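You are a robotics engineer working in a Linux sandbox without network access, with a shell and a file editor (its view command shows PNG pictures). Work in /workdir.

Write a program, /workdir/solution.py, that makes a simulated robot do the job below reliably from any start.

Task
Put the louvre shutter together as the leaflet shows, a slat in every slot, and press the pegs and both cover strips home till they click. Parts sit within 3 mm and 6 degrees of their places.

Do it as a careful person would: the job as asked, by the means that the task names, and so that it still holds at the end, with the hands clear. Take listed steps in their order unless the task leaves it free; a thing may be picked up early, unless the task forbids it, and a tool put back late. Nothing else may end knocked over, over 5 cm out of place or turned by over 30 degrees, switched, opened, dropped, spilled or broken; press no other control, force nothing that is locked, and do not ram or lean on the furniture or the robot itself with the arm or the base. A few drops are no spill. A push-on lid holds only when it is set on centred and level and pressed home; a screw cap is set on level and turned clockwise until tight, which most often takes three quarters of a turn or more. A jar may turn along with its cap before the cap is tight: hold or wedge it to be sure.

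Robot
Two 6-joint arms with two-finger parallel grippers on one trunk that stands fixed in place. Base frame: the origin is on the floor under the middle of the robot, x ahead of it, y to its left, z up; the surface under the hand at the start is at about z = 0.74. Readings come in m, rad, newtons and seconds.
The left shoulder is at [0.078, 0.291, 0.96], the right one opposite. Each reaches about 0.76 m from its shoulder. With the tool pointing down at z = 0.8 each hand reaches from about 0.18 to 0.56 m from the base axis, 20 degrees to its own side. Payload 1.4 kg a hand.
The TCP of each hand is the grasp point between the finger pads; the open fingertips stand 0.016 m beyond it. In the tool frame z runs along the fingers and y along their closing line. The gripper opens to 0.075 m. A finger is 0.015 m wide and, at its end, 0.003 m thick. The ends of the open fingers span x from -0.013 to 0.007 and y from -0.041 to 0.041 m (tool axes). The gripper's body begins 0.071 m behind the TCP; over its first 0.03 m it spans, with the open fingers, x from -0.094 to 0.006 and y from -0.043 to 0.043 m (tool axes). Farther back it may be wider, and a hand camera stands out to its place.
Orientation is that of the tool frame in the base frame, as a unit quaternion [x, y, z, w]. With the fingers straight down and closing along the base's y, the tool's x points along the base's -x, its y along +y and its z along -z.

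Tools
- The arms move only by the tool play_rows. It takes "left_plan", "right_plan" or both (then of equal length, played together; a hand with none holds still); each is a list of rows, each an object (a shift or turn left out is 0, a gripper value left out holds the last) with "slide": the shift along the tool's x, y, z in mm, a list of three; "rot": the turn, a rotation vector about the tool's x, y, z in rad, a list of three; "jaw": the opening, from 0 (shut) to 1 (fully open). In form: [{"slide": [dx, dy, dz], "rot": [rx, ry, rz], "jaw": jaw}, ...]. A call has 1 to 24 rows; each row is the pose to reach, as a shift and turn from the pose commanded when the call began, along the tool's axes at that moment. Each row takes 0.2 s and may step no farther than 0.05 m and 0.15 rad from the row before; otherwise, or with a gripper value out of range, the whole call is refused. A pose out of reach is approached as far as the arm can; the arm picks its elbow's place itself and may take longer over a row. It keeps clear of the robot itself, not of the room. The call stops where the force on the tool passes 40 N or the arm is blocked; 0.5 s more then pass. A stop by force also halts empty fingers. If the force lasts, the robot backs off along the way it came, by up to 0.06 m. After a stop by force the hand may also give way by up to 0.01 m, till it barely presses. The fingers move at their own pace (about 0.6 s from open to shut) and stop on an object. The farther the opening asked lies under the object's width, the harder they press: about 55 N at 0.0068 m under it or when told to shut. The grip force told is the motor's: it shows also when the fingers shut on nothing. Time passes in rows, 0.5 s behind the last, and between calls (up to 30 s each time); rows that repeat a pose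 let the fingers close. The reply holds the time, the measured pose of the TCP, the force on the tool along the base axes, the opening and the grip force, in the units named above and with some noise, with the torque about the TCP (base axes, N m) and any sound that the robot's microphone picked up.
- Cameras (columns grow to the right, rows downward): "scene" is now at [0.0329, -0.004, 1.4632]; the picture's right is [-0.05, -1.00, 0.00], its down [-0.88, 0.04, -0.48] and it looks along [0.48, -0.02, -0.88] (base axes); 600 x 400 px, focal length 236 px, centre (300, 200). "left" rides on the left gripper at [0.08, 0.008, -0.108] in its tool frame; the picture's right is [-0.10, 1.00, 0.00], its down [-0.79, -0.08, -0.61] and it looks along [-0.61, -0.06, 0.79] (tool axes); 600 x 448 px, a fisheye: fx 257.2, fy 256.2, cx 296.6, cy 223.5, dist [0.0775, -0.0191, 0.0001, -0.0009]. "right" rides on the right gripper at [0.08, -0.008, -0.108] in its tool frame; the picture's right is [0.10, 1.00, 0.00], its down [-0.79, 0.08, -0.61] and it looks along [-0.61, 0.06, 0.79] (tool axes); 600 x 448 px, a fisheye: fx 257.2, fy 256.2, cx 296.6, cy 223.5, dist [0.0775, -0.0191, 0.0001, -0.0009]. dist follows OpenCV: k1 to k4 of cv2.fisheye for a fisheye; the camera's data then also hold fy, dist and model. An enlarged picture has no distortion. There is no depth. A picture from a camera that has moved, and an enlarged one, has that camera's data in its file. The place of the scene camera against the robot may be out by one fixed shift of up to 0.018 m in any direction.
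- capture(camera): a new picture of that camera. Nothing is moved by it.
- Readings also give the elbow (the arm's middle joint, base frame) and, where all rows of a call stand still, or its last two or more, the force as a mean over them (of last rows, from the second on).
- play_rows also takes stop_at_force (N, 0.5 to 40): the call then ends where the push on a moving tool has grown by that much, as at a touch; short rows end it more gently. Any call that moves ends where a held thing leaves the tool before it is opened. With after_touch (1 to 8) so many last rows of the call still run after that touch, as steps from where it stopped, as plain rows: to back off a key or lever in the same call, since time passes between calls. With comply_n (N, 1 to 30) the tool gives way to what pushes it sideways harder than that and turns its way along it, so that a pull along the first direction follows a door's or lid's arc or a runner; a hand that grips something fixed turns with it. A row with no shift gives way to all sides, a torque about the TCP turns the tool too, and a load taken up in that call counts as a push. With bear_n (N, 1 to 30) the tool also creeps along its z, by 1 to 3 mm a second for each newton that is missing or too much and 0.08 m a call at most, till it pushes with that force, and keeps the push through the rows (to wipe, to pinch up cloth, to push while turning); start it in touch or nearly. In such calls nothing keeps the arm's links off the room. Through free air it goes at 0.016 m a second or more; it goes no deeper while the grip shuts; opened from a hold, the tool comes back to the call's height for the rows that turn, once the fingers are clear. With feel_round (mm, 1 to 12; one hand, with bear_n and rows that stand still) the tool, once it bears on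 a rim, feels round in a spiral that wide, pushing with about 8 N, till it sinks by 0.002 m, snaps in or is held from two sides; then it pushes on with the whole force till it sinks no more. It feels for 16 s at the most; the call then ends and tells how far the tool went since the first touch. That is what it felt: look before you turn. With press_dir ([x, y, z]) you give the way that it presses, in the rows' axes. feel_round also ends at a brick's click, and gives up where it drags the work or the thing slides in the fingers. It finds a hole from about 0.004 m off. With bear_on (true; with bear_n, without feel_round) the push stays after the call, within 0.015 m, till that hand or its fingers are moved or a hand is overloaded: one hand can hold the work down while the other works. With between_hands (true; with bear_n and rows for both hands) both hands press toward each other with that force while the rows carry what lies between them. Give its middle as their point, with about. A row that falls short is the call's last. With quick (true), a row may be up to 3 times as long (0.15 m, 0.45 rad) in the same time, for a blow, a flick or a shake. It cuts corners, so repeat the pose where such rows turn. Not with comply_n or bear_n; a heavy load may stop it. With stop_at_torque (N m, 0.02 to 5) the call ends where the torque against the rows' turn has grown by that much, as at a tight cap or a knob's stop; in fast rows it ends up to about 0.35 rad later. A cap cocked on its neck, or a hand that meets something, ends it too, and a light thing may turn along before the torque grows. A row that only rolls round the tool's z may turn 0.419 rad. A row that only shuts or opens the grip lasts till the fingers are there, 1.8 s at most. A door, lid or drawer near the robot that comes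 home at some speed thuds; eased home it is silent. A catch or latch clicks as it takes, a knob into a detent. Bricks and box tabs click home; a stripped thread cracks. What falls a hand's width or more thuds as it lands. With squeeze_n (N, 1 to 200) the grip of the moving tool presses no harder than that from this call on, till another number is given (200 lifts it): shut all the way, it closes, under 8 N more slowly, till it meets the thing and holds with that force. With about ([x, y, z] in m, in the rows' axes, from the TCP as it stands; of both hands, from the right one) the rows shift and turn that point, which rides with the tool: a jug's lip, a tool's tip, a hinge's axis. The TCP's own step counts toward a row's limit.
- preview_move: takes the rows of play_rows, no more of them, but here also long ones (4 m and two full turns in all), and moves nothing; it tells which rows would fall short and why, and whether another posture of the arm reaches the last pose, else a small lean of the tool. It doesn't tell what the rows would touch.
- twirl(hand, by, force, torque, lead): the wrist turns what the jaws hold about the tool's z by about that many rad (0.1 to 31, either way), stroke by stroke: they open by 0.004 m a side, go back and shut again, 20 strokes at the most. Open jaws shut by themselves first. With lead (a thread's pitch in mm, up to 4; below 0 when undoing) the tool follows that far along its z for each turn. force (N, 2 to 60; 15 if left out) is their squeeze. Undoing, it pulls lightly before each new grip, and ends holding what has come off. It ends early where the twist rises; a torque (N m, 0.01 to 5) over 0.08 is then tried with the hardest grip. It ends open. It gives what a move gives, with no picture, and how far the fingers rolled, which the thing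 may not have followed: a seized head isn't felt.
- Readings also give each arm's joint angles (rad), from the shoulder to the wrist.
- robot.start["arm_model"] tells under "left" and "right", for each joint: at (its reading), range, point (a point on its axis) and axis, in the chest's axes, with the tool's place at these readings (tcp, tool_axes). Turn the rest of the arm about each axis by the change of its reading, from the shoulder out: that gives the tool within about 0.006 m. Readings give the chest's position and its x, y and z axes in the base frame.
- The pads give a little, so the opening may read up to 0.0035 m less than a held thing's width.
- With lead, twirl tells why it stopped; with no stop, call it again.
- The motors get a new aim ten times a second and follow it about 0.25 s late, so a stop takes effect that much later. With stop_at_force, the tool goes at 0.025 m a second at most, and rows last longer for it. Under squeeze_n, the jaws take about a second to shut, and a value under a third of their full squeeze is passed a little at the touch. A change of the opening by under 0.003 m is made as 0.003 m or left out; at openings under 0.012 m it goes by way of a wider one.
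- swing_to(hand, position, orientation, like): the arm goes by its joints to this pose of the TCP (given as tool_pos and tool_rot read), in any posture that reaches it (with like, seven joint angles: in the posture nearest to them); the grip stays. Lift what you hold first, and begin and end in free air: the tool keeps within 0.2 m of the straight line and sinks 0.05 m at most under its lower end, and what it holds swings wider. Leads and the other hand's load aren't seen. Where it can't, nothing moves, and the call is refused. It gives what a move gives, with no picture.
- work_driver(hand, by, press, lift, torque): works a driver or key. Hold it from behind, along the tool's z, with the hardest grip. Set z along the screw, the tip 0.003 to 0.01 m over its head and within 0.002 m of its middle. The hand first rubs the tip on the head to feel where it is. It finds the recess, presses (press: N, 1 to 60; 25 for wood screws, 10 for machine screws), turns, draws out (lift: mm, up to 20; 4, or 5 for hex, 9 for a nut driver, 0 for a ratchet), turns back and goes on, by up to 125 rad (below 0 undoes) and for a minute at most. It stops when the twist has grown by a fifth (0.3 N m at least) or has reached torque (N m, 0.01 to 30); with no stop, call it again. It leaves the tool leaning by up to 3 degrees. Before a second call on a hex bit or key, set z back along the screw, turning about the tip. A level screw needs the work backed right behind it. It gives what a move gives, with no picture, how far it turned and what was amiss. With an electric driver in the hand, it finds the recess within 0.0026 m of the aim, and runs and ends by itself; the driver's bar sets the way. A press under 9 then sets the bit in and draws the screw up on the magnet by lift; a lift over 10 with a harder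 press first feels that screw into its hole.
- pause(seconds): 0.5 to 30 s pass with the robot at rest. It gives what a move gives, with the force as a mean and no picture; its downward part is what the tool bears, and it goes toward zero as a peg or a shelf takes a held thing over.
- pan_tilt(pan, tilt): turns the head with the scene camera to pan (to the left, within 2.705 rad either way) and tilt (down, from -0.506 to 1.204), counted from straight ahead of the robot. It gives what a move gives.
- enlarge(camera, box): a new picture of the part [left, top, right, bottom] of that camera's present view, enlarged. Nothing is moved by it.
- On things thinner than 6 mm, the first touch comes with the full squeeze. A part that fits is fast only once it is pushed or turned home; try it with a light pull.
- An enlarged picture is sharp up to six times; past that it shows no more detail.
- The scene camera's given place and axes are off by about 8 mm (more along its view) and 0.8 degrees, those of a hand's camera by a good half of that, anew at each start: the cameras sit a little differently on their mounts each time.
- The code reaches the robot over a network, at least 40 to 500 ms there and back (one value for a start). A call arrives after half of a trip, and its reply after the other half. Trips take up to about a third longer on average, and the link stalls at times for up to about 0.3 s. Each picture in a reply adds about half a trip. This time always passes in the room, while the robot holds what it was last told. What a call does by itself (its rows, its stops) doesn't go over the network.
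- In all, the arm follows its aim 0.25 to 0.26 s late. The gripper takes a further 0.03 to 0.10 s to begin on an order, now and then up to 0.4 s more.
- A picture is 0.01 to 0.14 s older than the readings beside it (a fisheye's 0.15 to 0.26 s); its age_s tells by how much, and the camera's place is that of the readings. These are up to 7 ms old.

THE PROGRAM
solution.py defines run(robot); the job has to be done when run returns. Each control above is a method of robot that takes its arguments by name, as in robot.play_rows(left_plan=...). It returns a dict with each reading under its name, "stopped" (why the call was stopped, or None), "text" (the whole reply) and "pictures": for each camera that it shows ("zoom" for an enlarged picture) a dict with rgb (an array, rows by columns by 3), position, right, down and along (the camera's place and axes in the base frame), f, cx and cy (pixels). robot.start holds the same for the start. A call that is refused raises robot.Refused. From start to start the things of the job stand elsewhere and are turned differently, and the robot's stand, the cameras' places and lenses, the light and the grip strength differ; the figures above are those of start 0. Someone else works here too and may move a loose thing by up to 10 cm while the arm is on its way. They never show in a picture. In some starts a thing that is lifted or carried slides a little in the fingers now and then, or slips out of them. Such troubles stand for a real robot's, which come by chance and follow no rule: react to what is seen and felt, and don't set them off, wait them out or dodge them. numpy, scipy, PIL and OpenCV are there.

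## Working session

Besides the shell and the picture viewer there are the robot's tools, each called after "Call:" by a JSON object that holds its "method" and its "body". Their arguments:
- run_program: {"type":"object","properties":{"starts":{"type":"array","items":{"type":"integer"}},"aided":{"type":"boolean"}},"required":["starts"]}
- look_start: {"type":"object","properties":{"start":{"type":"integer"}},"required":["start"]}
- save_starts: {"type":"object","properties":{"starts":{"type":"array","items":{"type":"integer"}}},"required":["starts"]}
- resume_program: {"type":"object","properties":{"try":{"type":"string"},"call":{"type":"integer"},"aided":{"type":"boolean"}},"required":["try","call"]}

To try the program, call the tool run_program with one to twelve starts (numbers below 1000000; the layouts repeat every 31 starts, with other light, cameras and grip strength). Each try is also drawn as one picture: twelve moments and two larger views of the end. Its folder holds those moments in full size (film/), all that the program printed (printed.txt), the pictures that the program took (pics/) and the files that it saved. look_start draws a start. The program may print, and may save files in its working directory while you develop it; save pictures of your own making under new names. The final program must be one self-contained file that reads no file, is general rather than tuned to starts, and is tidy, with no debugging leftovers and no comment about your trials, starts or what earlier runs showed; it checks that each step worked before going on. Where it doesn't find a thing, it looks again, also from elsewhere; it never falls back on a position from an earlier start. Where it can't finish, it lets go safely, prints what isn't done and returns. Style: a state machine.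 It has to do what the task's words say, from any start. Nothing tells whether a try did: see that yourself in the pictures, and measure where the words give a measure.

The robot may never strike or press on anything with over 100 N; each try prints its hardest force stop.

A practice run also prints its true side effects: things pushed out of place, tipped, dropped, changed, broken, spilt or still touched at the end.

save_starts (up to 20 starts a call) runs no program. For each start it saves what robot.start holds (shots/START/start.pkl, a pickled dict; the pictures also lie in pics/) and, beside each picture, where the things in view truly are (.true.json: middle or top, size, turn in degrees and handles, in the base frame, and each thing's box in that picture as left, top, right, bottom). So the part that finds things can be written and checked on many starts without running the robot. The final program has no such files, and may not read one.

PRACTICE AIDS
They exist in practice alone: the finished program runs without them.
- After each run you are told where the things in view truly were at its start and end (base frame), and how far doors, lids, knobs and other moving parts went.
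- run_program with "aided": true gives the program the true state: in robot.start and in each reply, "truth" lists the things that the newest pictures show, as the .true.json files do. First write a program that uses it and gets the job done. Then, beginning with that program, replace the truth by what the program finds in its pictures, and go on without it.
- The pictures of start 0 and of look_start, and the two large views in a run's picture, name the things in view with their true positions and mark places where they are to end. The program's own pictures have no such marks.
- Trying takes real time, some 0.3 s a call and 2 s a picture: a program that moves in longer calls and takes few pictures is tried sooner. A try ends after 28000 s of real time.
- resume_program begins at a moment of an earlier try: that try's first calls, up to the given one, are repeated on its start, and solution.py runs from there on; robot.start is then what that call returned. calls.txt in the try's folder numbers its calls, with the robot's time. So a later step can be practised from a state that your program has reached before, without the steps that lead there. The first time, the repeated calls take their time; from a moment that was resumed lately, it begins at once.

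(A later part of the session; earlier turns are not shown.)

```bash
cd /workdir && cat src/f_cell.py src/e_hand.py
```

```text
# ---------------------------------------------------------------- the robot and what it sees

PALE = {'stile', 'rail', 'slat', 'strip'}
FRAME_BOX = shift(y=-STILE_Y - 15 * MM), np.array([160, 118, 16]) * MM
ANYHOW = np.array([3, 3, 6, 120, 120, 80]) * MM  # the doubt about something that does not lie flat
Guess = collections.namedtuple('Guess', 'parent T sigma')


class Part(Body):
    """A part of the kit or a stand; `seat` is its place in the shutter once it has been put there.

    A small part is `astray` when it was found off its stand, and is then taken with other grasps.
    `last` is the place where it was last known for sure.
    """

    def __init__(self, belief, name, shape, *ways):
        super().__init__(belief, np.eye(4), np.zeros(6), None, shape, name)
        self.ways, self.found, self.astray = ways, False, False
        self.seat = self.origin = self.last = None
        self.weight, self.bulky, self.failures = 8 * shape.half.prod() * 5000, shape.half.min() > 10 * MM, []

    @property
    def grasps(self):
        return self.ways[self.astray]

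    def mistrust(self, hand):
        """A cost for each grasp, by how like it is to those of moves that have failed."""
        return sum(1.5 * np.exp(-apart(self.grasps.held, move.grasp.held) / 0.04) for move in self.failures
                   if move.hand is hand)

    def known(self):
        return self.found and self.bearer().found

    def bearer(self):
        """The part on the bench or in a hand that this one rides on, or else itself."""
        return self.parent.bearer() if isinstance(self.parent, Part) else self

    def place(self, parent, T, sigma):
        """Sets its pose in the room, and lets it ride on a parent from now on."""
        self.put(parent, T if parent is None else inv(parent.world()) @ T, sigma)

    def shoved(self, sigma):
        """Allows for its having moved along and about the room's axes."""
        self.doubt(sigma, pose(self.world()[:3, :3].T))

    def suppose(self, guess):
        self.place(guess.parent, guess.T, np.zeros(6))
        self.shoved(guess.sigma)

    def stray(self):
        """Notes that it merely rests where it is believed to be."""
        self.suppose(Guess(None, self.world(), ANYHOW / 3))
        self.astray = True


class Seat:
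    """A place in the shutter: a pose on a host stile, the way in, and how far the part goes along it."""

    def __init__(self, name, host, local, way, depth, mouths=()):
        self.name, self.host, self.local, self.way, self.depth = name, host, local, np.array(way), depth * MM
        self.mouths, self.part, self.turn = np.array(mouths), None, np.eye(4)
        self.done, self.snaps, self.presses, self.mends = False, 0, 0, 0

    def fill(self, part):
        self.part, part.seat = part, self

    def vacate(self):
        self.part.seat = self.part = None
        self.turn, self.done, self.snaps, self.presses, self.mends = np.eye(4), False, 0, 0, 0

    def direction(self):
        return self.host.world()[:3, :3] @ self.way

    def outside(self, distance):
        """The shift, in the seat's own axes, of a part that still has that far to go."""
        return shift(*-distance * self.way @ self.local[:3, :3])


class Kit:
    """The parts, the stands that they come in, and the seats in the order of the leaflet.

    `drawn` tells how far the slat rack has been drawn toward the robot.
    """
    IN_HOLDER, IN_RACK, ON_TRESTLE = np.array([(0.4, 0.4, 0.3, 15, 15, 0), (1.5, 0.5, 0.2, 20, 2, 8),
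                                               (1.5, 1.5, 1, 2, 2, 10)]) * MM
    PLAY = {'rail': np.array([0.4, 0.5, 0, 0, 0, 7]) * MM, 'stile': np.array([0, 1, 0, 0, 0, 6]) * MM}

    def __init__(self, belief):
        def bar(name, shape, places, symmetric=False):
            return Part(belief, name, shape, bar_grasps(shape, places, symmetric))

        def small(count, name, shape, grasps):
            ways = grasps(shape), grasps(shape, astray=True)
            return [Part(belief, name, shape, *ways) for _ in range(count)]

        self.stiles = [bar('stile', stile_shape(side), (0, -30, 30, -60, 60, -90, 90, -120, 120)) for side in (1, -1)]
        self.rails = [bar('rail', rail_shape(), (0, -20, 20, -40, 40), symmetric=True) for _ in range(2)]
        self.pegs = small(4, 'peg', peg_shape(), peg_grasps)
        self.slats = small(9, 'slat', slat_shape(), slat_grasps)
        self.strips = small(2, 'strip', strip_shape(), strip_grasps)
        self.holder = bar('peg holder', stand_shape((68, 20, 11), solid=True), (0,))
        self.rack = Part(belief, 'slat rack', stand_shape((52, 160, 12)))
        self.trestle = Part(belief, 'strip rack', stand_shape((56, 46, 8)))
        self.stocks = {'peg': self.stock(self.holder, self.pegs, (32, 0, 0), 14.5, self.IN_HOLDER),
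                       'slat': self.stock(self.rack, self.slats, (0, 33, 0), 16, self.IN_RACK),
                       'strip': self.stock(self.trestle, self.strips, (0, 57, 0), 13, self.ON_TRESTLE)}
        self.bars, self.drawn = self.stiles + self.rails, 0.0
        self.pieces = self.bars + self.pegs + self.slats + self.strips
        self.parts = self.pieces + [self.holder, self.rack, self.trestle]
        first, second = self.stiles
        self.frame = Body(belief, np.eye(4), np.zeros(6), first, Shape(np.zeros(3)))
        across, slant = turn(z=np.pi / 2), turn(y=SLOT_SLANT)
        self.seats = [Seat('stile', first, np.eye(4), -EZ, 0)]
        ends = (RAIL_X, -RAIL_X)
        self.seats += [Seat('rail', first, shift(x, -STILE_Y) @ across, EY, 26, [(x, 0, 0)]) for x in ends]
        self.seats += [Seat('stile', first, shift(y=-2 * STILE_Y), EY, 26, [(x, -2 * STILE_Y, 0) for x in ends])]
        self.seats += [Seat('peg', stile, shift(x, side * (PEG_Y - STILE_Y), 8 * MM), -EZ, 28.5)
                       for x in ends for stile, side in ((first, 1), (second, -1))]
        self.seats += [Seat('slat', first, shift(x, -STILE_Y, 16 * MM) @ slant @ shift(z=-19.33 * MM) @ across,
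                            -slant[:3, 2], 38) for x in SLOT_X]
        self.seats += [Seat('strip', stile, shift(0, side * (PIN_Y - STILE_Y), 21 * MM), -EZ, 10)
                       for stile, side in ((first, 1), (second, -1))]
        self.frame_seats, self.peg_seats, self.slat_seats = self.seats[:4], self.seats[4:8], self.seats[8:17]

    @staticmethod
    def stock(stand, parts, pitch, height, sigma):
        """Sets parts in a row on their stand, with pitch and height in mm; gives the stand and the places."""
        for k, part in enumerate(parts):
            place = np.array(pitch) * (k - (len(parts) - 1) / 2) + height * EZ
            part.put(stand, shift(*place * MM), sigma)
            part.found = True
        return stand, [part.T for part in parts]

    def missing(self):
        return [part for part in self.pieces if not part.known()]

    def carried_by(self, parent):
        return [part for part in self.parts if part.parent is parent]

    def lose(self, part):
        """Notes that a part has to be searched for; the frame's bars are only ever lost together."""
        if part.seat and part not in self.bars:
            part.seat.vacate()
        if part.parent or not part.astray:
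            part.last = part.world()[:3, 3]
        if not part.seat:
            part.place(None, part.world(), on_plane(4 * MM, 0.03))
            part.found = False

    def recover(self, part, seat):
        """Notes that a small part has turned up: in a seat that was free, on its stand, or astray."""
        part.found, part.astray = True, part.parent is None
        if part.parent is seat.host and self.to_go(seat, part) < seat.depth - 5 * MM:
            seat.fill(part)
            self.settle(seat, self.to_go(seat, part))
        elif part.parent is seat.host:
            part.stray()

    def settle(self, seat, proud):
        """Believes a part in its seat, about that far out."""
        if seat.part.astray:
            seat.part.astray, seat.turn = False, np.eye(4)
        sigma = np.abs(seat.outside(2 * MM + max(proud, 0) / 2)[:3, 3]) + 0.6 * MM
        T = self.seat_pose(seat) @ seat.outside(max(proud, 0)) @ seat.turn
        seat.part.place(seat.host, T, np.r_[sigma, 0.005, 0.005, 0.012])

    def shove(self, share=1.0):
        """Allows for a push having moved the frame, set it askew, or opened joints that have no pegs yet."""
        first, second = self.stiles
        first.doubt(share * SHOVED)
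        riders = [part for part in self.carried_by(first) if part.name not in ('peg', 'strip')]
        for part in riders:
            if part.name in self.PLAY and not all(seat.snaps for seat in self.peg_seats):
                part.doubt(share * self.PLAY[part.name])
        if second in riders:
            moves = {part: (PEG_Y, 0, 0, 0, 0, 1) for part in riders} | {second: (2 * PEG_Y, 0, 0, 0, 0, 0)}
            first.belief.loosen({part: 0.012 * share * np.array(move) for part, move in moves.items()})

    def racking(self):
        """How far the second stile is shifted along the first."""
        return twist(self.stiles[0].world(), self.stiles[1].world())[0]

    def planned(self, seat):
        """A seat's pose on the first stile, in a true frame."""
        return seat.local if seat.host is self.stiles[0] else self.seats[3].local @ seat.local

    def seat_pose(self, seat, square=True):
        """Where a part belongs, given the frame as it truly lies; the second stile may follow askew rails."""
        T = seat.host.world() @ seat.local
        if seat is self.frame_seats[3] and not square:
            tips = [apply(inv(T) @ rail.world(), [(s * 86 * MM, 0, 0) for s in (-1, 1)]) for rail in self.rails]
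            return T @ shift(np.mean([ends[ends[:, 1].argmin(), 0] for ends in tips]))
        if seat in self.slat_seats:
            other = self.stiles[1].world() @ shift(y=2 * STILE_Y) @ seat.local
            return pose(rot((0, 0, self.racking() / (2 * STILE_Y))) @ T[:3, :3], (T + other)[:3, 3] / 2)
        return T

    def to_go(self, seat, part):
        """How far the hindmost end of a part still has to go into a seat."""
        span = {'stile': RAIL_X, 'slat': 60 * MM, 'strip': PIN_X}.get(part.name, 0)
        ends = apply(part.world(), [(s * span, 0, 0) for s in (-1, 1)])
        return ((self.seat_pose(seat)[:3, 3] - ends) @ seat.direction()).max()

    def skew(self, seat, part):
        """How far a bar in a seat is turned on the bench from where it belongs."""
        return abs(twist(self.seat_pose(seat) @ seat.turn, part.world())[5])

    def suiting(self, seat):
        if seat.name == 'stile':
            return [self.stiles[seat is not self.seats[0]]]
        return [part for part in self.parts if part.name == seat.name]

    def layout(self, *without):
        return {part: part.world() for part in self.parts if part.known() and part not in without}


class Cell:
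    """The link to the robot, with the belief about its arms, its cameras and the parts."""

    def __init__(self, robot):
        self.robot, self.belief, self.snaps, self.arms_apart = robot, Belief(), 0, 38 * MM
        self.left, self.right = self.hands = [Hand(self, name) for name in SIDE]
        self.kit = Kit(self.belief)
        self.head = self.overview = None

    def other(self, hand):
        return self.left if hand is self.right else self.right

    def call(self, control, **arguments):
        reply = getattr(self.robot, control)(**arguments)
        self.snaps += len(re.findall('snap|click', str(reply.get('heard'))))
        if 'meet the other arm' in reply['text']:
            self.arms_apart = min(self.arms_apart + 12 * MM, 65 * MM)
        return reply

    def picture(self, camera, box=None):
        if box is None:
            return self.robot.capture(camera=camera)['pictures'][camera]
        return self.robot.enlarge(camera=camera, box=[int(v) for v in box])['pictures']['zoom']

    def hand_view(self, hand, points=None):
        """The whole picture of a hand's camera, or one enlarged round some points."""
        box = None
        if points is not None:
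            pixels = hand.view.project(points)
            span = np.clip(np.ptp(pixels, axis=0).max(), 120, 320)
            low = np.clip((pixels.min(0) + pixels.max(0) - span) / 2, 0, hand.view.size - span)
            box = np.r_[low, low + span]
        picture = self.picture(hand.name, box)
        q = inverse(hand.side, camera_pose(picture) @ inv(hand.mount))
        if np.abs(q - hand.motors).max() < 0.02:
            hand.sense(q)
        return View(picture, hand.camera)

    def scene_view(self, points=None):
        """The whole scene picture, or one enlarged round some points."""
        if points is None:
            picture = self.picture('scene')
            if self.head is None:
                mount = Body(self.belief, flat(*picture['position'], 0), np.array([0, 0, 12, 14, 14, 0]) * MM)
                self.head = Body(self.belief, inv(mount.T) @ camera_pose(picture), np.zeros(6), mount)
            self.overview = View(picture, self.head)
            return self.overview
        pixels, size = self.overview.project(points), self.overview.size
        span = size * np.clip((np.ptp(pixels, axis=0) / size).max(), 1 / 6, 1)
        low = np.clip((pixels.min(0) + pixels.max(0) - span) / 2, 0, size - span)
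        return View(self.picture('scene', np.r_[low, low + span]), self.head)

    def frame_view(self):
        return self.scene_view(apply(self.kit.stiles[0].world() @ FRAME_BOX[0], block(FRAME_BOX[1])))

    def outline(self, view, body):
        """A fit yet to be solved, which leaves out edges that are hidden or lie before wood of the same shade."""
        others = [(part.shape, T, -0.3 * MM, {'slat'} != {body.name, part.name} <= PALE)
                  for part, T in self.kit.layout(body).items()]
        for hand in () if view.past else self.hands:
            margin = 6 * MM if view.camera is not hand.camera else 0.2 * MM if body is hand.held else 0.7 * MM
            others += [(shape, T, margin, False) for shape, T in hand.solids()]
        return Fit(view, body, others)

    def fit(self, view, body):
        return self.outline(view, body).solve()

    def fit_wider(self, view, fit, add_doubt, gain=0.15, least=0.7):
        """Tries a poor fit again with more doubt, which is kept only if it explains the picture far better."""
        cov = self.belief.cov.copy()
        add_doubt()
        wider = self.fit(view, fit.body)
        SEEN.append(f'wider{fit.score:.2f}>{wider.score:.2f}')  #dbg
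        if wider.score > max(fit.score + gain, least) and wider.count > fit.count / 2:
            return wider
        self.belief.cov = cov
        return fit

    def see(self, view, body, least=None, widely=True):
        """Looks for a part near where it is believed to be; tells whether it is there, or None if that is unclear."""
        fit, least = self.fit(view, body), least or (0.45 if body.name == 'slat' else 0.55)
        if widely and fit.count >= 30 and fit.score < 0.6 and body.bearer().parent is None:
            fit = self.fit_wider(view, fit, lambda: body.bearer().shoved(SHOVED))
        SEEN.append(f'{body.name}:{fit.score:.2f}/{fit.count}/{norm(fit.offset[:3]) * 1e3:.1f}')  #dbg
        if fit.score >= least:
            fit.accept()
        return fit.score >= least or (None if fit.count < 30 or fit.score > 0.3 else False)

    def find_frame(self, view):
        """Fits the frame's bars all at once, allowing for a hard shove; tells whether it has had one."""
        first, frame = self.kit.stiles[0], self.kit.frame
        frame.shape.edges = np.vstack([moved_edges(inv(first.world()) @ bar.world(), self.outline(view, bar).edges)
                                       for bar in self.kit.bars if bar.bearer() is first])
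        fit = self.fit(view, frame)
        wider = self.fit_wider(view, fit, lambda: first.shoved(4 * SHOVED), 0.08, 0.55)
        if wider is not fit:
            print('   FRAME FOUND', mm(wider.offset), fit.score, wider.score)  #dbg
            wider.accept()
        return wider is not fit

    def see_all(self, view, parts):
        """Looks for some parts; if a bar of the frame is not seen, the whole frame may have moved."""
        seen = {part: self.see(view, part) for part in parts}
        if any(seen[part] is False and part.seat and part.bulky for part in parts) and self.find_frame(view):
            seen = {part: self.see(view, part) for part in parts}
        return seen

    def find_fingers(self, hand):
        """Finds how the hand's camera sits, from the outline of the open fingers."""
        jaws = Body(self.belief, np.eye(4), np.zeros(6), hand.arm, open_jaws_shape())
        fit = Fit(self.hand_view(hand, apply(hand.tool(), 1.15 * jaws.shape.edges[:, 0])), jaws, []).solve()
        if fit.score > 0.4:
            fit.accept()
        return fit.score > 0.4


# ---------------------------------------------------------------- the hands

def tool_down(yaw, position, pitch=0.0):
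    """Fingers down, the camera toward the robot at yaw 0; a pitch above 0 lifts the camera."""
    return flat(*position, yaw) @ DOWN @ turn(y=pitch)


class Hand:
    """An arm with its gripper and camera; it takes true poses and works against its joints' friction."""
    FINGERS, PALM, LINKS = {s: finger_shape(s) for s in (-1, 1)}, palm_shape(), link_shapes()
    FRICTION = np.array([4.9, 7.5, 2.6, 3.5, 4.0, 3.1]) * MM
    FLEX = np.array([0.216, 0.054, 0.012, 0.025, 0.127, 0.07])
    BACKLASH = np.array([2.1, 0, 0, 0, 0, 0]) * MM
    LEARNING = np.array([0.15, 0.15, 0.12, 0.15, 0.3, 0.3])
    MOST_YIELD, MOST_SWING = 0.18, 0.12

    def __init__(self, cell, name):
        self.cell, self.name, self.side = cell, name, SIDE[name]
        start = cell.robot.start
        self.aim = self.motors = self.motors_of(start)
        self.arm = ArmModel(cell.belief, self.side, self.aim)
        self.mount = inv(forward(self.side, self.aim)) @ camera_pose(start['pictures'][name])
        self.camera = Body(cell.belief, self.mount, np.array([5, 5, 5, 8, 8, 8]) * MM, self.arm)
        self.view = View(start['pictures'][name], self.camera)
        self.lag, self.drag, self.backlash = np.zeros((3, 6))
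        self.calibrated, self.adrift, self.lessons = False, False, 0
        self.held = self.way_out = None
        self.rest = inverse(self.side, tool_down(0, (0.19, 0.3 * self.side, 1.0), -0.15))
        self.rest[0] = 0.0 if name == 'left' else -1.0
        self.read(start)

    def motors_of(self, reply):
        """The joint readings, refined by the finer reading of the tool's place."""
        q = np.delete(reply[self.name + '_joint angles'], 2)
        links = chain(self.side, q)
        J = joint_twists(self.side, links, links[-1][:3, 3])[:3]
        return q + J.T @ np.linalg.solve(J @ J.T + 0.01 * np.eye(3), reply[self.name + '_tool_pos'] - links[-1][:3, 3])

    def sense(self, motors):
        """The links stay behind their motors by backlash, and by flex under the motors' torque."""
        self.backlash = np.clip(self.backlash + 0.8 * (motors - self.motors), -self.BACKLASH, self.BACKLASH)
        self.motors = motors
        self.arm.read(motors - self.FLEX * (self.aim - motors) - self.backlash)

    def read(self, reply):
        self.sense(self.motors_of(reply))
        self.width, self.force = reply[self.name + '_grip_width'], np.array(reply[self.name + '_force'])

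    def tool(self):
        return self.arm.world()

    def span(self):
        """How thick the held part is between the pads."""
        return 2 * self.held.shape.half[np.abs(self.held.T[1, :3]).argmax()]

    def holds(self):
        return -3.5 * MM < self.width - self.span() < 2 * MM

    def doubt_grip(self, sigma):
        """Allows for the held part having moved between the pads."""
        self.held.doubt(sigma, squared(inv(self.held.T) @ shift(z=8 * MM)))

    def solids(self):
        """Shapes and poses of everything on this arm that can hide something."""
        T, pad = self.tool(), (self.span() if self.held else self.width) / 2
        return ([(shape, T @ shift(y=s * pad)) for s, shape in self.FINGERS.items()]
                + [(self.PALM, T)] + [(shape, self.arm.links[i]) for i, shape in self.LINKS.items()])

    def spheres(self, T, q, opening):
        """Centres (N, spheres, 3) and radii of spheres round the hand and the arm, for N poses."""
        local = SPHERES[:, :3] + np.multiply.outer(np.broadcast_to(opening, len(T)), np.outer(SPHERES[:, 4], EY) / 2)
        hand = local @ T[:, :3, :3].transpose(0, 2, 1) + T[:, None, :3, 3]
        q = q + self.arm.bias(self.arm.load)
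        out = np.stack([np.cos(q[:, 0]), -self.side * np.sin(q[:, 0]), 0 * q[:, 0]], -1)
        upper, fore = (out * np.sin(a)[:, None] + EZ * np.cos(a)[:, None]
                       for a in (q[:, 1], q[:, 1] + q[:, 2] - FOREARM_BEND))
        elbow = arm_base(self.side) + 0.02 * out + UPPER_ARM * upper
        arm = np.stack([elbow - 0.09 * upper] + [elbow + FOREARM * fore * k / 3 for k in range(4)], 1)
        return np.concatenate([hand, apply(self.arm.seat(), arm)], 1), np.r_[SPHERES[:, 3], [0.062] * 5]

    def bulk(self, T=None):
        """Centres and radii of spheres that the other arm has to keep out of, now or at another pose."""
        T = self.tool() if T is None else T
        centres, radii = self.spheres(T[None], self.arm.rough_joints(T[None]), self.width)
        load = apply(T @ self.held.T, self.held.shape.hull()) if self.held else np.zeros((0, 3))
        return np.vstack([centres[0], load]), np.r_[radii + self.cell.arms_apart, [15 * MM] * len(load)]

    def would_see(self, T, points):
        """The share of some points that the camera has in view, above the gripper, at tool poses (..., 4, 4)."""
        cameras = T @ self.mount
        pixels = self.view.lens((points - cameras[..., None, :3, 3]) @ cameras[..., :3, :3])
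        return (self.view.shows(pixels, 30) & (pixels[..., 1] < 0.68 * self.view.size[1])).mean(-1)

    def play(self, aims, jaw=None, step=35 * MM, hold=1, **options):
        """Runs the motors' aim through joint angles; tells whether it got through unstopped."""
        path = []
        for a, b in zip([self.aim] + list(aims), aims):
            for count in itertools.count(1):
                part = [a + (b - a) * i / count for i in range(count + 1)]
                poses = [forward(self.side, q) for q in part]
                moves = np.array([twist(A, B) for A, B in zip(poses, poses[1:])])
                if (norm(moves[:, :3]).max() <= step and norm(moves[:, 3:]).max() <= min(0.14, 8 * step)
                        and np.abs(b - a).max() <= count * self.MOST_SWING):
                    break
            path += part[1:]
        jaw_row = 2 * len(path) // 3
        path += path[-1:] * hold
        for first in range(0, len(path), 24):
            part, origin = path[first:first + 24], forward(self.side, self.aim)
            moves = [twist(origin, forward(self.side, q)) for q in part]
            rows = [{'slide': (d[:3] / MM).tolist(), 'rot': d[3:].tolist()} for d in moves]
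            if jaw is not None and first <= jaw_row < first + 24:
                rows[jaw_row - first]['jaw'] = float(np.clip(jaw / OPENING, 0, 1))
            reply = self.cell.call('play_rows', **{self.name + '_plan': rows}, **options)
            ended = bool(reply['stopped']) or 'out of reach' in reply['text']
            self.aim = self.aim_shown(reply) if ended else part[-1]
            self.adrift |= ended
            for hand in self.cell.hands:
                hand.read(reply)
            if ended:
                return False
        return True

    def aim_shown(self, reply):
        """Where the motors aim after a call that ended early, by their readings and the force they bear."""
        motors, force = self.motors_of(reply), np.array(reply[self.name + '_force'])
        return motors + self.lag + (self.give(-force) if norm(force) > 4 else self.give(self.weight() * EZ))

    def weight(self):
        return self.held.weight if self.held else 0.0

    def give(self, force):
        """How far the soft joints yield to a force on the tool."""
        return force @ joint_twists(self.side, self.arm.links, self.tool()[:3, 3])[:3] / STIFFNESS * (1 + self.FLEX)

    def drive(self, goals, force=0 * EZ, **how):
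        """Goes through joint readings, aiming ahead for friction and load, and beyond for a push."""
        if self.adrift and norm(self.force) < 4:
            self.aim = self.arm.q + self.lag + self.give(self.weight() * EZ) + self.FRICTION * self.drag
            self.adrift, self.lessons = False, 0
        give, aims = self.give(force + self.weight() * EZ), []
        give *= self.MOST_YIELD / max(np.abs(give).max(), self.MOST_YIELD)
        for goal, last in zip(goals, [self.arm.q] + goals):
            self.drag = np.clip(self.drag + (goal - last) / 0.001, -1, 1)
            aims.append(goal + self.lag + give + self.FRICTION * self.drag)
        return self.play(aims, **how)

    def go(self, goals, free=True, **how):
        """Goes through joint readings; in free air, it learns how far the joints stay behind."""
        if not self.drive(goals, **how):
            raise Setback(f'the {self.name} hand was stopped on its way')
        if free:
            behind = (goals[-1] - self.arm.q) * (np.abs(self.drag) > 0.9)
            self.lessons += 1
            self.lag = np.clip(self.lag + np.maximum(self.LEARNING, 1 / self.lessons) * behind, -0.05, 0.05)
            self.adrift |= np.abs(behind).max() > 0.06

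    def straight(self, poses, pace):
        """Joint readings along straight lines through some poses."""
        goals = []
        for A, B in zip([self.tool()] + list(poses), poses):
            d = twist(A, B)
            count = int(np.ceil(max(norm(d[:3]) / pace, norm(d[3:]) / 0.1, 1)))
            goals += [self.arm.joints_for(between(A, B, (i + 1) / count)) for i in range(count)]
        return goals

    def line(self, *poses, pace=10 * MM, **how):
        self.go(self.straight(poses, pace), step=pace + 6 * MM, **how)

    def push(self, T, force):
        """Aims so far beyond a pose that the soft joints push with that force when held there."""
        return self.drive([self.arm.joints_for(T)], force, step=8 * MM)

    def relax(self):
        """Takes the push off."""
        self.drag = np.zeros(6)
        self.drive([self.arm.q], step=15 * MM)

    def grip(self, opening):
        return self.play([self.aim], jaw=opening, hold=2)
```

```bash
cd /workdir && cat src/h_plan.py
```

```text
# ---------------------------------------------------------------- planning

TRUNK = [(shift(0.03, 0, 0.818), np.array([0.14, 0.38, 0.048]))] + [
    (shift(0.06, 0.3 * side, 0.9), np.array([0.065, 0.065, 0.05])) for side in (-1, 1)]
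LOW_THINGS = TABLE + 50 * MM
UNFINISHED = 100
LYING = {'peg': turn(y=np.pi / 2), 'slat': turn(x=np.pi / 2)}
SHUT, ALL_ROUND = 0.0, np.arange(16) * np.pi / 8


def lattice(xs, ys, yaws):
    return np.array([flat(x, y, BAR_Z, yaw) for x, y, yaw in itertools.product(xs, ys, yaws)])


def spread(poses, points):
    """Points (P, 3) placed by many poses (N, 4, 4)."""
    return points @ poses[:, :3, :3].transpose(0, 2, 1) + poses[:, None, :3, 3]


def raised(q, rise, fold=0.0):
    """Joint angles with the upper arm swung back, the elbow folded, and the tool's lean kept."""
    higher = q + rise * np.array([0, -1, fold, 1 - fold, 0, 0])
    return np.clip(higher, np.minimum(q, JOINT_MIN + 0.08), np.maximum(q, JOINT_MAX - 0.08))


# A hand takes a part with a grasp, and uses a skill to bring it to a target pose, which may be that of a seat.
Move = collections.namedtuple('Move', 'cost skill hand part grasp target seat', defaults=[None])


def dearer(move, cost):
    return move._replace(cost=move.cost + cost)


def cheapest(moves):
    return min((move for move in moves if move and np.isfinite(move.cost)), key=lambda move: move.cost, default=None)


class Planner:
    """Rates poses by the room that the joints and the hand have there, and chooses moves by that.

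    A layout maps parts to their poses. The margin is room that is asked for beyond the usual.
    """

    def __init__(self, cell, bench):
        self.cell, self.kit, self.bench, self.margin = cell, cell.kit, bench, 0.0
        self.buffers = lattice(np.arange(bench.front + 0.02, 0.62, 0.025), np.arange(-0.5, 0.2, 0.025),
                               np.arange(24) * np.pi / 12)

    def leniently(self, plan, *arguments, margins=(0, -4 * MM, -8 * MM)):
        """What a planning method finds with the widest of some margins."""
        for self.margin in margins:
            found = plan(*arguments)
            if found:
                break
        print('MARGIN', mm(self.margin), bool(found)) if self.margin != margins[0] else None  #dbg
        self.margin = 0.0
        return found

    def gaps(self, points, layout, avoid=None):
        """How far points are from everything on and round the bench, and from some spheres."""
        at, z = cells(points), points[..., 2]
        gap = np.minimum(np.hypot(self.bench.to_low[at], np.maximum(z - LOW_THINGS, 0)), self.bench.to_tall[at])
        gap = np.minimum(gap, z - TABLE)
        for T, half in TRUNK + [(T, part.shape.half) for part, T in layout.items()]:
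            gap = np.minimum(gap, box_distance(points, T, half))
        if avoid is not None:
            gap = np.minimum(gap, (norm(points[..., None, :] - avoid[0]) - avoid[1]).min(-1))
        return gap

    def clearance(self, hand, T, q, opening, layout, touched=(), avoid=None):
        """The least gap round an arm at N poses; its fingers may be at the touched parts, and on what bears a stray."""
        centres, radii = hand.spheres(T, q, opening)
        body = radii > 2 * MM
        centres[:, ~body, 2] += 3 * MM * any(part.astray for part in touched)
        gap = self.gaps(centres, {part: U for part, U in layout.items() if part not in touched}, avoid)
        gap -= radii + self.margin * body
        for part in set(touched) & set(layout):
            gap[:, body] = np.minimum(gap[:, body], box_distance(centres[:, body], layout[part], part.shape.half)
                                      - radii[body] + 4 * MM)
        return gap.min(-1)

    def route(self, hand, goal):
        """The lowest way through joint angles to a goal that keeps clear of everything."""
        start, layout, part = hand.arm.q, self.kit.layout(hand.held), hand.held
        avoid, best = self.cell.other(hand).bulk(), []
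        for rise, fold in ((0, 0), (0.15, 0), (0.3, 0.3), (0.5, 0.6), (0.7, 1.2)):
            stops = [raised(start, rise, fold), raised(goal, rise, fold), goal][0 if rise else 2:]
            q = np.vstack([np.linspace(a, b, 12) for a, b in zip([start] + stops, stops)])
            T = np.array([hand.arm.pose_at(angles) for angles in q])
            gap = self.clearance(hand, T, q, hand.width, layout, avoid=avoid)
            if part:
                gap = np.minimum(gap, self.gaps(spread(T @ part.T, part.shape.hull()), layout, avoid).min(-1))
            ends = np.minimum(norm(T[:, :3, 3] - T[0, :3, 3]) / 4 + min(gap[0], 0),
                              norm(T[:, :3, 3] - T[-1, :3, 3]) / 4 + min(gap[-1], 0))
            best.append(((gap - np.minimum(ends, 28 * MM)).min(), stops))
            if best[-1][0] >= 0:
                break
        print('route', np.round([b[0] for b in best], 3)) if best[-1][0] < 0 else None  #dbg
        return max(best, key=lambda route: route[0])[1]

    def rate(self, hand, T, away, least, layout=None, opening=SHUT, **more):
        """The cost of tool poses (..., 4, 4), each with a second pose that the tool also has to reach."""
        q, least = hand.arm.rough_joints(T), least + 4 * self.margin
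        room = np.minimum(leeway(q), leeway(hand.arm.rough_joints(away)) + 0.03)
        cost = np.where(room > least, 0.15 / np.maximum(room, least), np.inf)
        fine = np.isfinite(cost)
        if layout is not None and fine.any():
            gap = self.clearance(hand, T[fine], q[fine], np.broadcast_to(opening, fine.shape)[fine], layout, **more)
            cost[fine] += np.where(gap > 0, 3 * MM / (np.abs(gap) + 2 * MM), np.inf)
        return cost

    def taking(self, hand, part, T, layout=None):
        """Costs (..., turns, grasps) of taking a part at poses (..., 4, 4)."""
        grasps = part.grasps
        tools = T[..., None, None, :, :] @ grasps.turns[:, None] @ grasps.taken
        return grasps.cost + self.rate(hand, tools, shift(z=30 * MM) @ tools, 0.1, layout, grasps.opening,
                                       touched=[part])

    def placing(self, hand, part, T, seat=None, layout=None, held=None):
        """Costs (..., turns, grasps) of bringing a part to poses (..., 4, 4) on the bench or in a seat."""
        grasps, free = part.grasps, seat is None or not seat.depth
        held = grasps.held if held is None else held
        tools = (T if free else T @ seat.outside(grasps.short))[..., None, None, :, :] @ grasps.turns[:, None] @ held
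        away = shift(z=30 * MM) @ T if free else T @ seat.outside(seat.depth + 10 * MM)
        away = away[..., None, None, :, :] @ grasps.turns[:, None] @ held
        touched = [] if part.bulky else [p for p in layout or () if p.seat]
        opening = 2 * part.shape.half[np.abs(held[:, :3, 1]).argmax(1)] + 12 * MM
        cost = self.rate(hand, tools, away, 0.11 if free else 0.13, layout, opening, touched=touched + [part])
        if seat in self.kit.frame_seats[1:3]:
            ready = seat.local @ seat.outside(seat.depth) @ grasps.turns[:, None] @ held
            cost += 1.5 * (1 - hand.would_see(ready, seat.mouths))
        return cost

    def transfer(self, part, layout, target, seat=None):
        """The best move of a part to a pose, if there is one."""
        rest, moves = {p: T for p, T in layout.items() if p is not part}, []
        if part in self.kit.bars and self.crowding(part, target, seat, rest):
            return None
        for hand in self.cell.hands:
            first = self.taking(hand, part, layout[part], layout)
            if np.isinf(first).all():
                continue
            last = self.placing(hand, part, target, seat, rest)
            costs = first + last.min(0) + part.mistrust(hand)
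            grasp, end = part.grasps.pick(costs), part.grasps.turns[last[:, costs.min(0).argmin()].argmin()]
            move = Move(costs.min(), 'insert' if seat and seat.depth else 'lay', hand, part, grasp, target @ end, seat)
            if seat in self.kit.frame_seats[1:] and np.isfinite(move.cost):
                bulks = [hand.bulk(target @ seat.outside(out) @ end @ grasp.held) for out in (0, seat.depth)]
                move = dearer(move, min(self.bracing(self.cell.other(hand), seat, rest, bulks)[0], 4) - 1)
            moves.append(move)
        return cheapest(moves)

    def going_on(self, hand, layout, site, seat):
        """The move that brings a held part to a seat just as it is held, if there is one."""
        part, target = hand.held, site @ self.kit.planned(seat)
        costs = self.placing(hand, part, target, seat, layout, inv(part.T)[None])[:, 0]
        return cheapest([Move(costs.min(), 'insert', hand, part, None, target @ part.grasps.turns[costs.argmin()], seat)])

    def fingering(self, hand, T, spots, costs, layout, avoid=None, watched=None, yaws=ALL_ROUND):
        """The cost and the pose of shut fingers on the best of some spots (N, 4, 4) of a part at pose T."""
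        leans = np.array([0, -0.25, -0.5, -0.65, 0.2])
        local = spots[:, None, None] @ [[turn(z=yaw) @ tip_grasp(0, 0, pitch) for pitch in leans] for yaw in yaws]
        cost = self.rate(hand, T @ local, shift(z=30 * MM) @ T @ local, 0.11, layout,
                         touched=[part for part in layout if part.seat], avoid=avoid)
        cost += costs[:, None, None] + 3 * leans ** 2
        if watched is not None:
            cost += 0.6 * (1 - hand.would_see(local, watched))
        return cost.min(), local.reshape(-1, 4, 4)[cost.argmin()]

    def bracing(self, hand, seat, layout, bulks):
        """Where a hand can hold the first stile down while the other, with those bulks, fills a seat."""
        xs = np.array([-115, -85, -55, -25, 0, 25, 55, 85, 115]) * MM
        toward = np.sign(seat.local[0, 3])
        xs = xs[xs * toward > -60 * MM]
        avoid = np.vstack([bulk[0] for bulk in bulks]), np.concatenate([bulk[1] for bulk in bulks])
        return self.fingering(hand, layout[seat.host], np.array([shift(x, 5 * MM, 16 * MM) for x in xs]),
                              (6 if toward else 12) * np.abs(xs - 0.05 * toward), layout, avoid, seat.mouths)

    def tamping(self, part, x):
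        """The move in which shut fingers press on a part, at some place along it."""
        spot, moves = shift(x, 0, part.shape.half[2]), []
        for hand in self.cell.hands:
            cost, local = self.fingering(hand, part.world(), spot[None], np.zeros(1), self.kit.layout(),
                                         yaws=(0, np.pi) if part.name == 'slat' else ALL_ROUND)
            moves.append(Move(cost, 'tamp', hand, part, Grasp(None, local, None, SHUT, 0), None, part.seat))
        return cheapest(moves)

    def squaring(self):
        """The move in which a hand takes a stile by one of its pegs, to slide it along."""
        layout, moves = self.kit.layout(), []
        for hand, seat in itertools.product(self.cell.hands, self.kit.peg_seats):
            if seat.part:
                costs = self.taking(hand, seat.part, layout[seat.part], layout)
                moves.append(Move(costs.min(), 'square', hand, seat.part, seat.part.grasps.pick(costs), None, seat))
        return cheapest(moves)

    def dragging(self, site):
        """The move in which a hand takes the frame by its first stile, to slide it to a site."""
        stile, layout, moves = self.kit.stiles[0], self.kit.layout(), []
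        moved = {part: site @ inv(layout[stile]) @ T if part.seat else T for part, T in layout.items()}
        for hand in self.cell.hands:
            costs = self.taking(hand, stile, layout[stile], layout) + self.taking(hand, stile, site, moved)
            costs[:, stile.grasps.roll != 0] = np.inf
            moves.append(Move(costs.min(), 'drag', hand, stile, stile.grasps.pick(costs), site))
        return cheapest(moves)

    def crowding(self, part, target, seat, layout):
        """The loose bars that lie where a bar is to go, or in its way there."""
        poses = [target, target @ seat.outside(seat.depth + 8 * MM)] if seat else [target]
        points = spread(np.array(poses), part.shape.rim())
        return [p for p in self.kit.bars if p in layout and not p.seat
                and box_distance(points, layout[p], p.shape.half).min() < 8 * MM]

    def floor_room(self, points, layout):
        """How far flat things, given as points (N, P, 3), are from all else and from the bench's edge."""
        gap = self.bench.room[cells(points)].min(-1)
        for part, T in layout.items():
            near = gap > 0
            gap[near] = np.minimum(gap[near], box_distance(points[near], T, part.shape.half).min(-1))
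        return gap

    def set_aside(self, part, layout, site, far):
        """The best move of a bar to a free spot from which it can later be brought to its seat."""
        seat = next(seat for seat in self.kit.frame_seats if part in self.kit.suiting(seat) and not seat.part)
        rest = {p: T for p, T in layout.items() if p is not part}
        points = spread(self.buffers, part.shape.rim())
        room = np.min([self.floor_room(points, rest), self.lane_room(points, far),
                       box_distance(points, site @ FRAME_BOX[0], FRAME_BOX[1]).min(-1)], 0)
        spots, room = self.buffers[room > 14 * MM], room[room > 14 * MM]
        if seat is self.kit.frame_seats[-1] and all(rail.seat for rail in self.kit.rails):
            on_rails = [site @ shift(0, y * MM, 32 * MM) for y in (-55, -80, -105)]
            spots, room = np.concatenate([spots, on_rails]), np.r_[room, [14 * MM] * 3]
        there = onward = np.inf
        for hand in self.cell.hands:
            first = self.taking(hand, part, layout[part], layout).min(0)
            last = self.placing(hand, part, site @ seat.local, seat).min(0)
            there = np.minimum(there, self.spot_costs(hand, part, spots, part.grasps.held, first))
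            onward = np.minimum(onward, self.spot_costs(hand, part, spots, part.grasps.taken, last + part.grasps.cost))
        cost, moves = there + np.minimum(onward, 12) + 0.015 / room, []
        for k in np.argsort(cost)[:8]:
            move = self.transfer(part, layout, spots[k]) if np.isfinite(cost[k]) else None
            moves.append(move and dearer(move, min(onward[k], 12) + 0.015 / room[k]))
        return cheapest(moves)

    def spot_costs(self, hand, part, spots, tools, costs):
        """For many spots, the cost of the best of the few cheapest grasps, by reach alone."""
        few = np.argsort(costs + np.abs(part.grasps.roll))[:60]
        poses = spots[:, None, None] @ part.grasps.turns[:, None] @ tools[few]
        return (self.rate(hand, poses, shift(z=30 * MM) @ poses, 0.13) + costs[few]).min((1, 2))

    def delivery(self, layout, site, seat, parts=None):
        target = site @ self.kit.planned(seat)
        return cheapest([self.transfer(part, layout, target, seat) for part in parts or self.kit.suiting(seat)
                         if part in layout and not part.seat])

    def laying_back(self, hand):
        """The pose, where it came from or near there, at which a hand can lay down what it holds."""
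        part, (stand, T) = hand.held, hand.held.origin
        origin, layout = stand.world() @ T if stand else T, self.kit.layout(part)
        if part not in self.kit.bars:
            return origin
        spots = np.concatenate([[origin], self.buffers])
        spots = spots[self.floor_room(spread(spots, part.shape.rim()), layout) > 6 * MM]
        moved = apart(spots, origin)
        near = np.argsort(moved)[:500]
        costs = self.placing(hand, part, spots[near], None, layout, inv(part.T)[None])[..., 0] + 20 * moved[near, None]
        if not np.isfinite(costs).any():
            return origin
        spot, end = np.unravel_index(costs.argmin(), costs.shape)
        return spots[near[spot]] @ part.grasps.turns[end]

    def is_far(self, bar, T):
        """Whether no hand can take a bar without rolling it far over."""
        easy = np.abs(bar.grasps.roll) < 0.3
        return min((self.taking(hand, bar, T) - bar.grasps.cost)[:, easy].min() for hand in self.cell.hands) > 1.35

    def far_bars(self, layout):
        """The loose bars that are far, with their poses turned so that y points away from the robot."""
        return {bar: layout[bar] @ turn(z=np.pi * (layout[bar][0, 1] < 0)) for bar in self.kit.bars
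                if bar in layout and not bar.seat and self.is_far(bar, layout[bar])}

    def lane_room(self, points, far):
        """How far flat things, given as points (N, P, 3), are from the lanes along which far bars are drawn in."""
        return np.min([np.ones(len(points))] + [
            box_distance(points, T @ shift(y=-0.06), bar.shape.half + (0, 0.06, 0)).min(-1) for bar, T in far.items()], 0)

    def raking(self, bar, T, layout, slant):
        """The move in which the back of a finger draws a far bar toward the robot, as far as there is room."""
        stops = np.array([T @ shift(slant * way, -way) for way in np.arange(12) * 10 * MM])
        room = self.floor_room(spread(stops, bar.shape.rim()), {p: U for p, U in layout.items() if p is not bar})
        room[0], near = 1, next((k for k, U in enumerate(stops) if not self.is_far(bar, U)), len(stops))
        stops = stops[np.minimum.accumulate(room) > 16 * MM][:near + 4]
        ways = np.array(list(itertools.product((0.55, 0.7, 0.85, 1.0, 1.1), (0, -0.2, 0.2), (0, np.pi))))
        local = np.array([shift(0, 18 * MM, 16 * MM) @ turn(x=roll) @ shift(y=4 * MM) @ turn(z=flip) @ DOWN
                          @ turn(y=pitch) for roll, pitch, flip in ways])
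        moves = []
        for hand in self.cell.hands:
            costs = 2 * ways[:, 0] + 3 * ways[:, 1] ** 2 + np.maximum.accumulate([
                self.rate(hand, U @ local, shift(z=30 * MM) @ U @ local, 0.1, {**layout, bar: U}, touched=[bar])
                for U in stops])
            for k in range(3, len(stops)):
                grasp = Grasp(None, inv(layout[bar]) @ T @ local[costs[k].argmin()], None, SHUT, 0)
                moves.append(Move(costs[k].min() + 0.4 * (near + 3 - k) + abs(slant), 'rake', hand, bar, grasp,
                                  stops[k] @ inv(T) @ layout[bar]))
        return cheapest(moves)

    def step_forward(self, layout, site, seat):
        """Far bars are drawn in as soon as may be, as the frame could come to lie in their way."""
        rakes = [self.raking(bar, T, layout, slant) for bar, T in self.far_bars(layout).items()
                 for slant in (0, -0.25, 0.25)]
        return cheapest(rakes) or self.delivery(layout, site, seat)

    def bar_move(self, layout, site, seat):
        """The move that fills a seat of the frame, or else one that clears the way or brings a bar nearer."""
        move = self.step_forward(layout, site, seat)
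        if move and (move.cost < 6 or not move.seat):
            return move
        loose, far = [part for part in self.kit.bars if part in layout and not part.seat], self.far_bars(layout)
        wanted = [part for part in loose if part in self.kit.suiting(seat)]
        crowd = self.crowding(self.kit.suiting(seat)[0], site @ seat.local, seat, layout)
        rims = {part: apply(layout[part], part.shape.rim()) for part in loose if part not in wanted + list(far)}
        in_lanes = [part for part, rim in rims.items() if self.lane_room(rim[None], far) < 10 * MM]
        inside = [part for part, rim in rims.items()
                  if box_distance(rim, site @ FRAME_BOX[0], FRAME_BOX[1]).min() < 10 * MM]
        groups = [wanted] if move else [[p for p in crowd if [p] != wanted], wanted, in_lanes or inside, loose]
        for group, progress in zip(groups, (not move, False, True, False)):
            options = []
            for option in filter(None, (self.set_aside(part, layout, site, far) for part in group)):
                after = self.step_forward({**layout, option.part: option.target}, site, seat)
                if (after and (not move or option.cost + 1 < move.cost)) or progress:
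                    options.append(option)
            if options:
                return cheapest(options)
        return move

    def drawing(self, layout, slats):
        """Slides the rack nearer if the last of its slats is out of reach, and back once that is needless."""
        T = layout[self.kit.rack]
        way = -T[:3, 1] * np.sign(T[0, 1])

        def reach(distance):
            return min(self.taking(hand, slats[-1], shift(*distance * way) @ layout[slats[-1]]).min()
                       for hand in self.cell.hands)

        if reach(0) > 1.65:
            distance = next((d for d in np.arange(25, 200, 10) * MM if reach(d - 10 * MM) < 1.1), 0)
        else:
            distance = -self.kit.drawn * (self.kit.drawn > 25 * MM and reach(-self.kit.drawn) < 1.3)
        moves = []
        for hand, slat in itertools.product(self.cell.hands, slats if distance else ()):
            target = shift(*distance * way) @ layout[slat]
            costs = self.taking(hand, slat, layout[slat], layout) + self.taking(hand, slat, target)
            moves.append(Move(costs.min(), 'draw', hand, slat, slat.grasps.pick(costs), target))
        return cheapest(moves)

    def slat_move(self, layout, site, seat):
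        """The slats are taken from the rack's far end, so that the near ones are left to slide it by."""
        slats = sorted(set(self.kit.carried_by(self.kit.rack)) & set(layout), key=lambda slat: layout[slat][0, 3])
        moves = (self.delivery(layout, site, seat, [slat]) for slat in reversed(slats))
        return slats and self.drawing(layout, slats) or next(filter(None, moves), None)

    def stray_move(self, part, layout, site, seat):
        """The move that brings a part that has gone astray to a seat, or else to where it lies better."""
        move = self.delivery(layout, site, seat, [part])
        if move or part.name == 'strip':
            return move
        rest, lying = {p: T for p, T in layout.items() if p is not part}, LYING[part.name]
        spots = self.buffers[::5] @ shift(z=TABLE + part.shape.half[1] - BAR_Z) @ lying
        spots = spots[self.floor_room(spread(spots, block(part.shape.half)), rest) > 30 * MM]
        there = onward = np.inf
        for hand in self.cell.hands:
            first = self.taking(hand, part, layout[part], layout).min(0)
            last = self.placing(hand, part, site @ self.kit.planned(seat), seat, rest).min(0)
            level = part.grasps.turns[(lying @ part.grasps.turns)[:, 2, :3] @ part.grasps.held[-1, :3, 2] < -0.8]
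            tools = spots[:, None, None] @ level[:, None] @ part.grasps.held
            reach = self.rate(hand, tools, shift(z=30 * MM) @ tools, 0.13).min(1)
            there, onward = np.minimum(there, (reach + first).min(1)), np.minimum(onward, (reach + last).min(1))
        for k in np.argsort(there + onward)[:12]:
            if np.isfinite(there + onward)[k] and self.delivery({**rest, part: spots[k]}, site, seat, [part]):
                move = move or self.transfer(part, layout, spots[k])
        return move

    def next_move(self, layout, site, seat):
        """What has gone astray is taken first, as it may lie in the way."""
        moves = (self.stray_move(part, layout, site, seat) for part in self.kit.suiting(seat)
                 if part.astray and part in layout)
        choose = {'stile': self.bar_move, 'rail': self.bar_move, 'slat': self.slat_move}.get(seat.name, self.delivery)
        return next(filter(None, moves), None) or choose(layout, site, seat)

    def lookout(self, point):
        """The move that lets an empty hand look at a point from above, if need be from farther back."""
        backs, moves = np.arange(4) * 40 * MM, []
        spots = np.array([shift(-back, 0, 80 * MM) for back in backs])
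        for hand in (hand for hand in self.cell.hands if not hand.held):
            cost, local = self.fingering(hand, shift(*point), spots, 20 * backs, self.kit.layout(),
                                         watched=block(np.array([70, 70, 0]) * MM))
            moves.append(Move(cost, 'look', hand, None, None, shift(*point) @ local))
        return cheapest(moves)

    def rehearse(self, layout, site):
        """The cost of building the shutter at a site."""
        layout, cost = dict(layout), 0.0
        seats = [seat for seat in self.kit.seats if seat not in self.kit.slat_seats[1:-1]]
        for _ in range(len(seats) + 8):
            choose = self.bar_move if seats and seats[0] in self.kit.frame_seats else self.delivery
            move = seats and choose(layout, site, seats[0])
            if not move:
                break
            layout[move.part], cost = move.target, cost + move.cost + 0.5
            if move.seat:
                seats.pop(0).fill(move.part)
        for seat in self.kit.seats:
            if seat.part:
                seat.vacate()
        return cost + (UNFINISHED + 5 * len(seats) if seats else 0)

    def site_costs(self, sites, layout):
        """By reach alone, the cost of the outermost seats of each kind at many sites."""
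        total = np.zeros(len(sites))
        for number in (16, 8, 18, 17, 4, 5, 6, 7, 0, 1, 2, 3):
            seat, fine = self.kit.seats[number], np.isfinite(total)
            part, cost = self.kit.suiting(seat)[0], np.full(fine.sum(), np.inf)
            for hand in self.cell.hands:
                first = part.grasps.cost
                if part not in self.kit.bars:
                    first = np.min([self.taking(hand, p, layout[p]).min(0) for p in self.kit.suiting(seat)], 0)
                few = np.isfinite(first) & ((part.grasps.roll == 0) | (part not in self.kit.bars))
                if few.any():
                    last = self.placing(hand, part, sites[fine] @ self.kit.planned(seat), seat,
                                        held=part.grasps.held[few])
                    cost = np.minimum(cost, (last + first[few]).min((1, 2)))
            total[fine] += cost
        return total

    def best_site(self, layout, step):
        """The cost and the pose of the first stile at which the whole shutter is easiest to build."""
        sites = lattice(np.arange(self.bench.front + 0.09, 0.6, step), np.arange(-0.3, 0.2, step),
                        np.arange(0, 2 * np.pi, 11 * step)) @ shift(y=STILE_Y)
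        area = np.array([(x, y, 0) for x in np.linspace(-155, 155, 12) for y in np.linspace(-200, 18, 9)]) * MM
        room = self.floor_room(spread(sites, area), {p: T for p, T in layout.items() if p not in self.kit.bars})
        sites, room = sites[room > 10 * MM], room[room > 10 * MM]
        cost, tried = self.site_costs(sites, layout) + 0.03 / room, [(np.inf, None)]
        while np.isfinite(cost).any() and (len(tried) < 6 or (len(tried) < 10 and min(tried)[0] > UNFINISHED)):
            k = cost.argmin()
            tried.append((cost[k] + self.rehearse(layout, sites[k]), k))
            print('site', np.round((sites[k] @ shift(y=-STILE_Y))[:2, 3], 3), round(np.degrees(yaw_of(sites[k]))), round(room[k], 3), round(cost[k], 1), round(tried[-1][0], 1))  #dbg
            cost[apart(sites, sites[k]) < 3 * step] = np.inf
        return min(tried)[0], sites[min(tried)[1]]

    def choose_site(self):
        """The site, if there is one, and on a crowded bench the move that makes room by shifting the peg holder."""
        layout, holder = self.kit.layout(), self.kit.holder
        plans = [(*self.best_site(layout, 16 * MM), None)]
        stock = [holder] + self.kit.carried_by(holder)
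        rest = {p: T for p, T in layout.items() if p not in stock}
        for way in np.array([(0, 0), (0, -35), (-25, -25), (-35, 0)])[:1 if holder.origin else None] * MM:
            moved = {p: shift(*way) @ layout[p] for p in stock}
            move = self.transfer(holder, {**rest, holder: layout[holder]}, moved[holder]) if way.any() else None
            free = move and self.floor_room(apply(moved[holder], holder.shape.rim())[None], rest) > 8 * MM
            if min(plan[0] for plan in plans) > 0.7 * UNFINISHED and (free or not way.any()):
                cost, site = self.best_site({**rest, **moved}, 10 * MM)
                plans.append((cost + 8 * way.any(), site, move))
        cost, site, move = min(plans, key=lambda plan: plan[0])
        print('SITE', [round(plan[0]) for plan in plans])  #dbg
        return (site, move) if cost < UNFINISHED or (np.isfinite(cost) and self.margin < 0) else None
```

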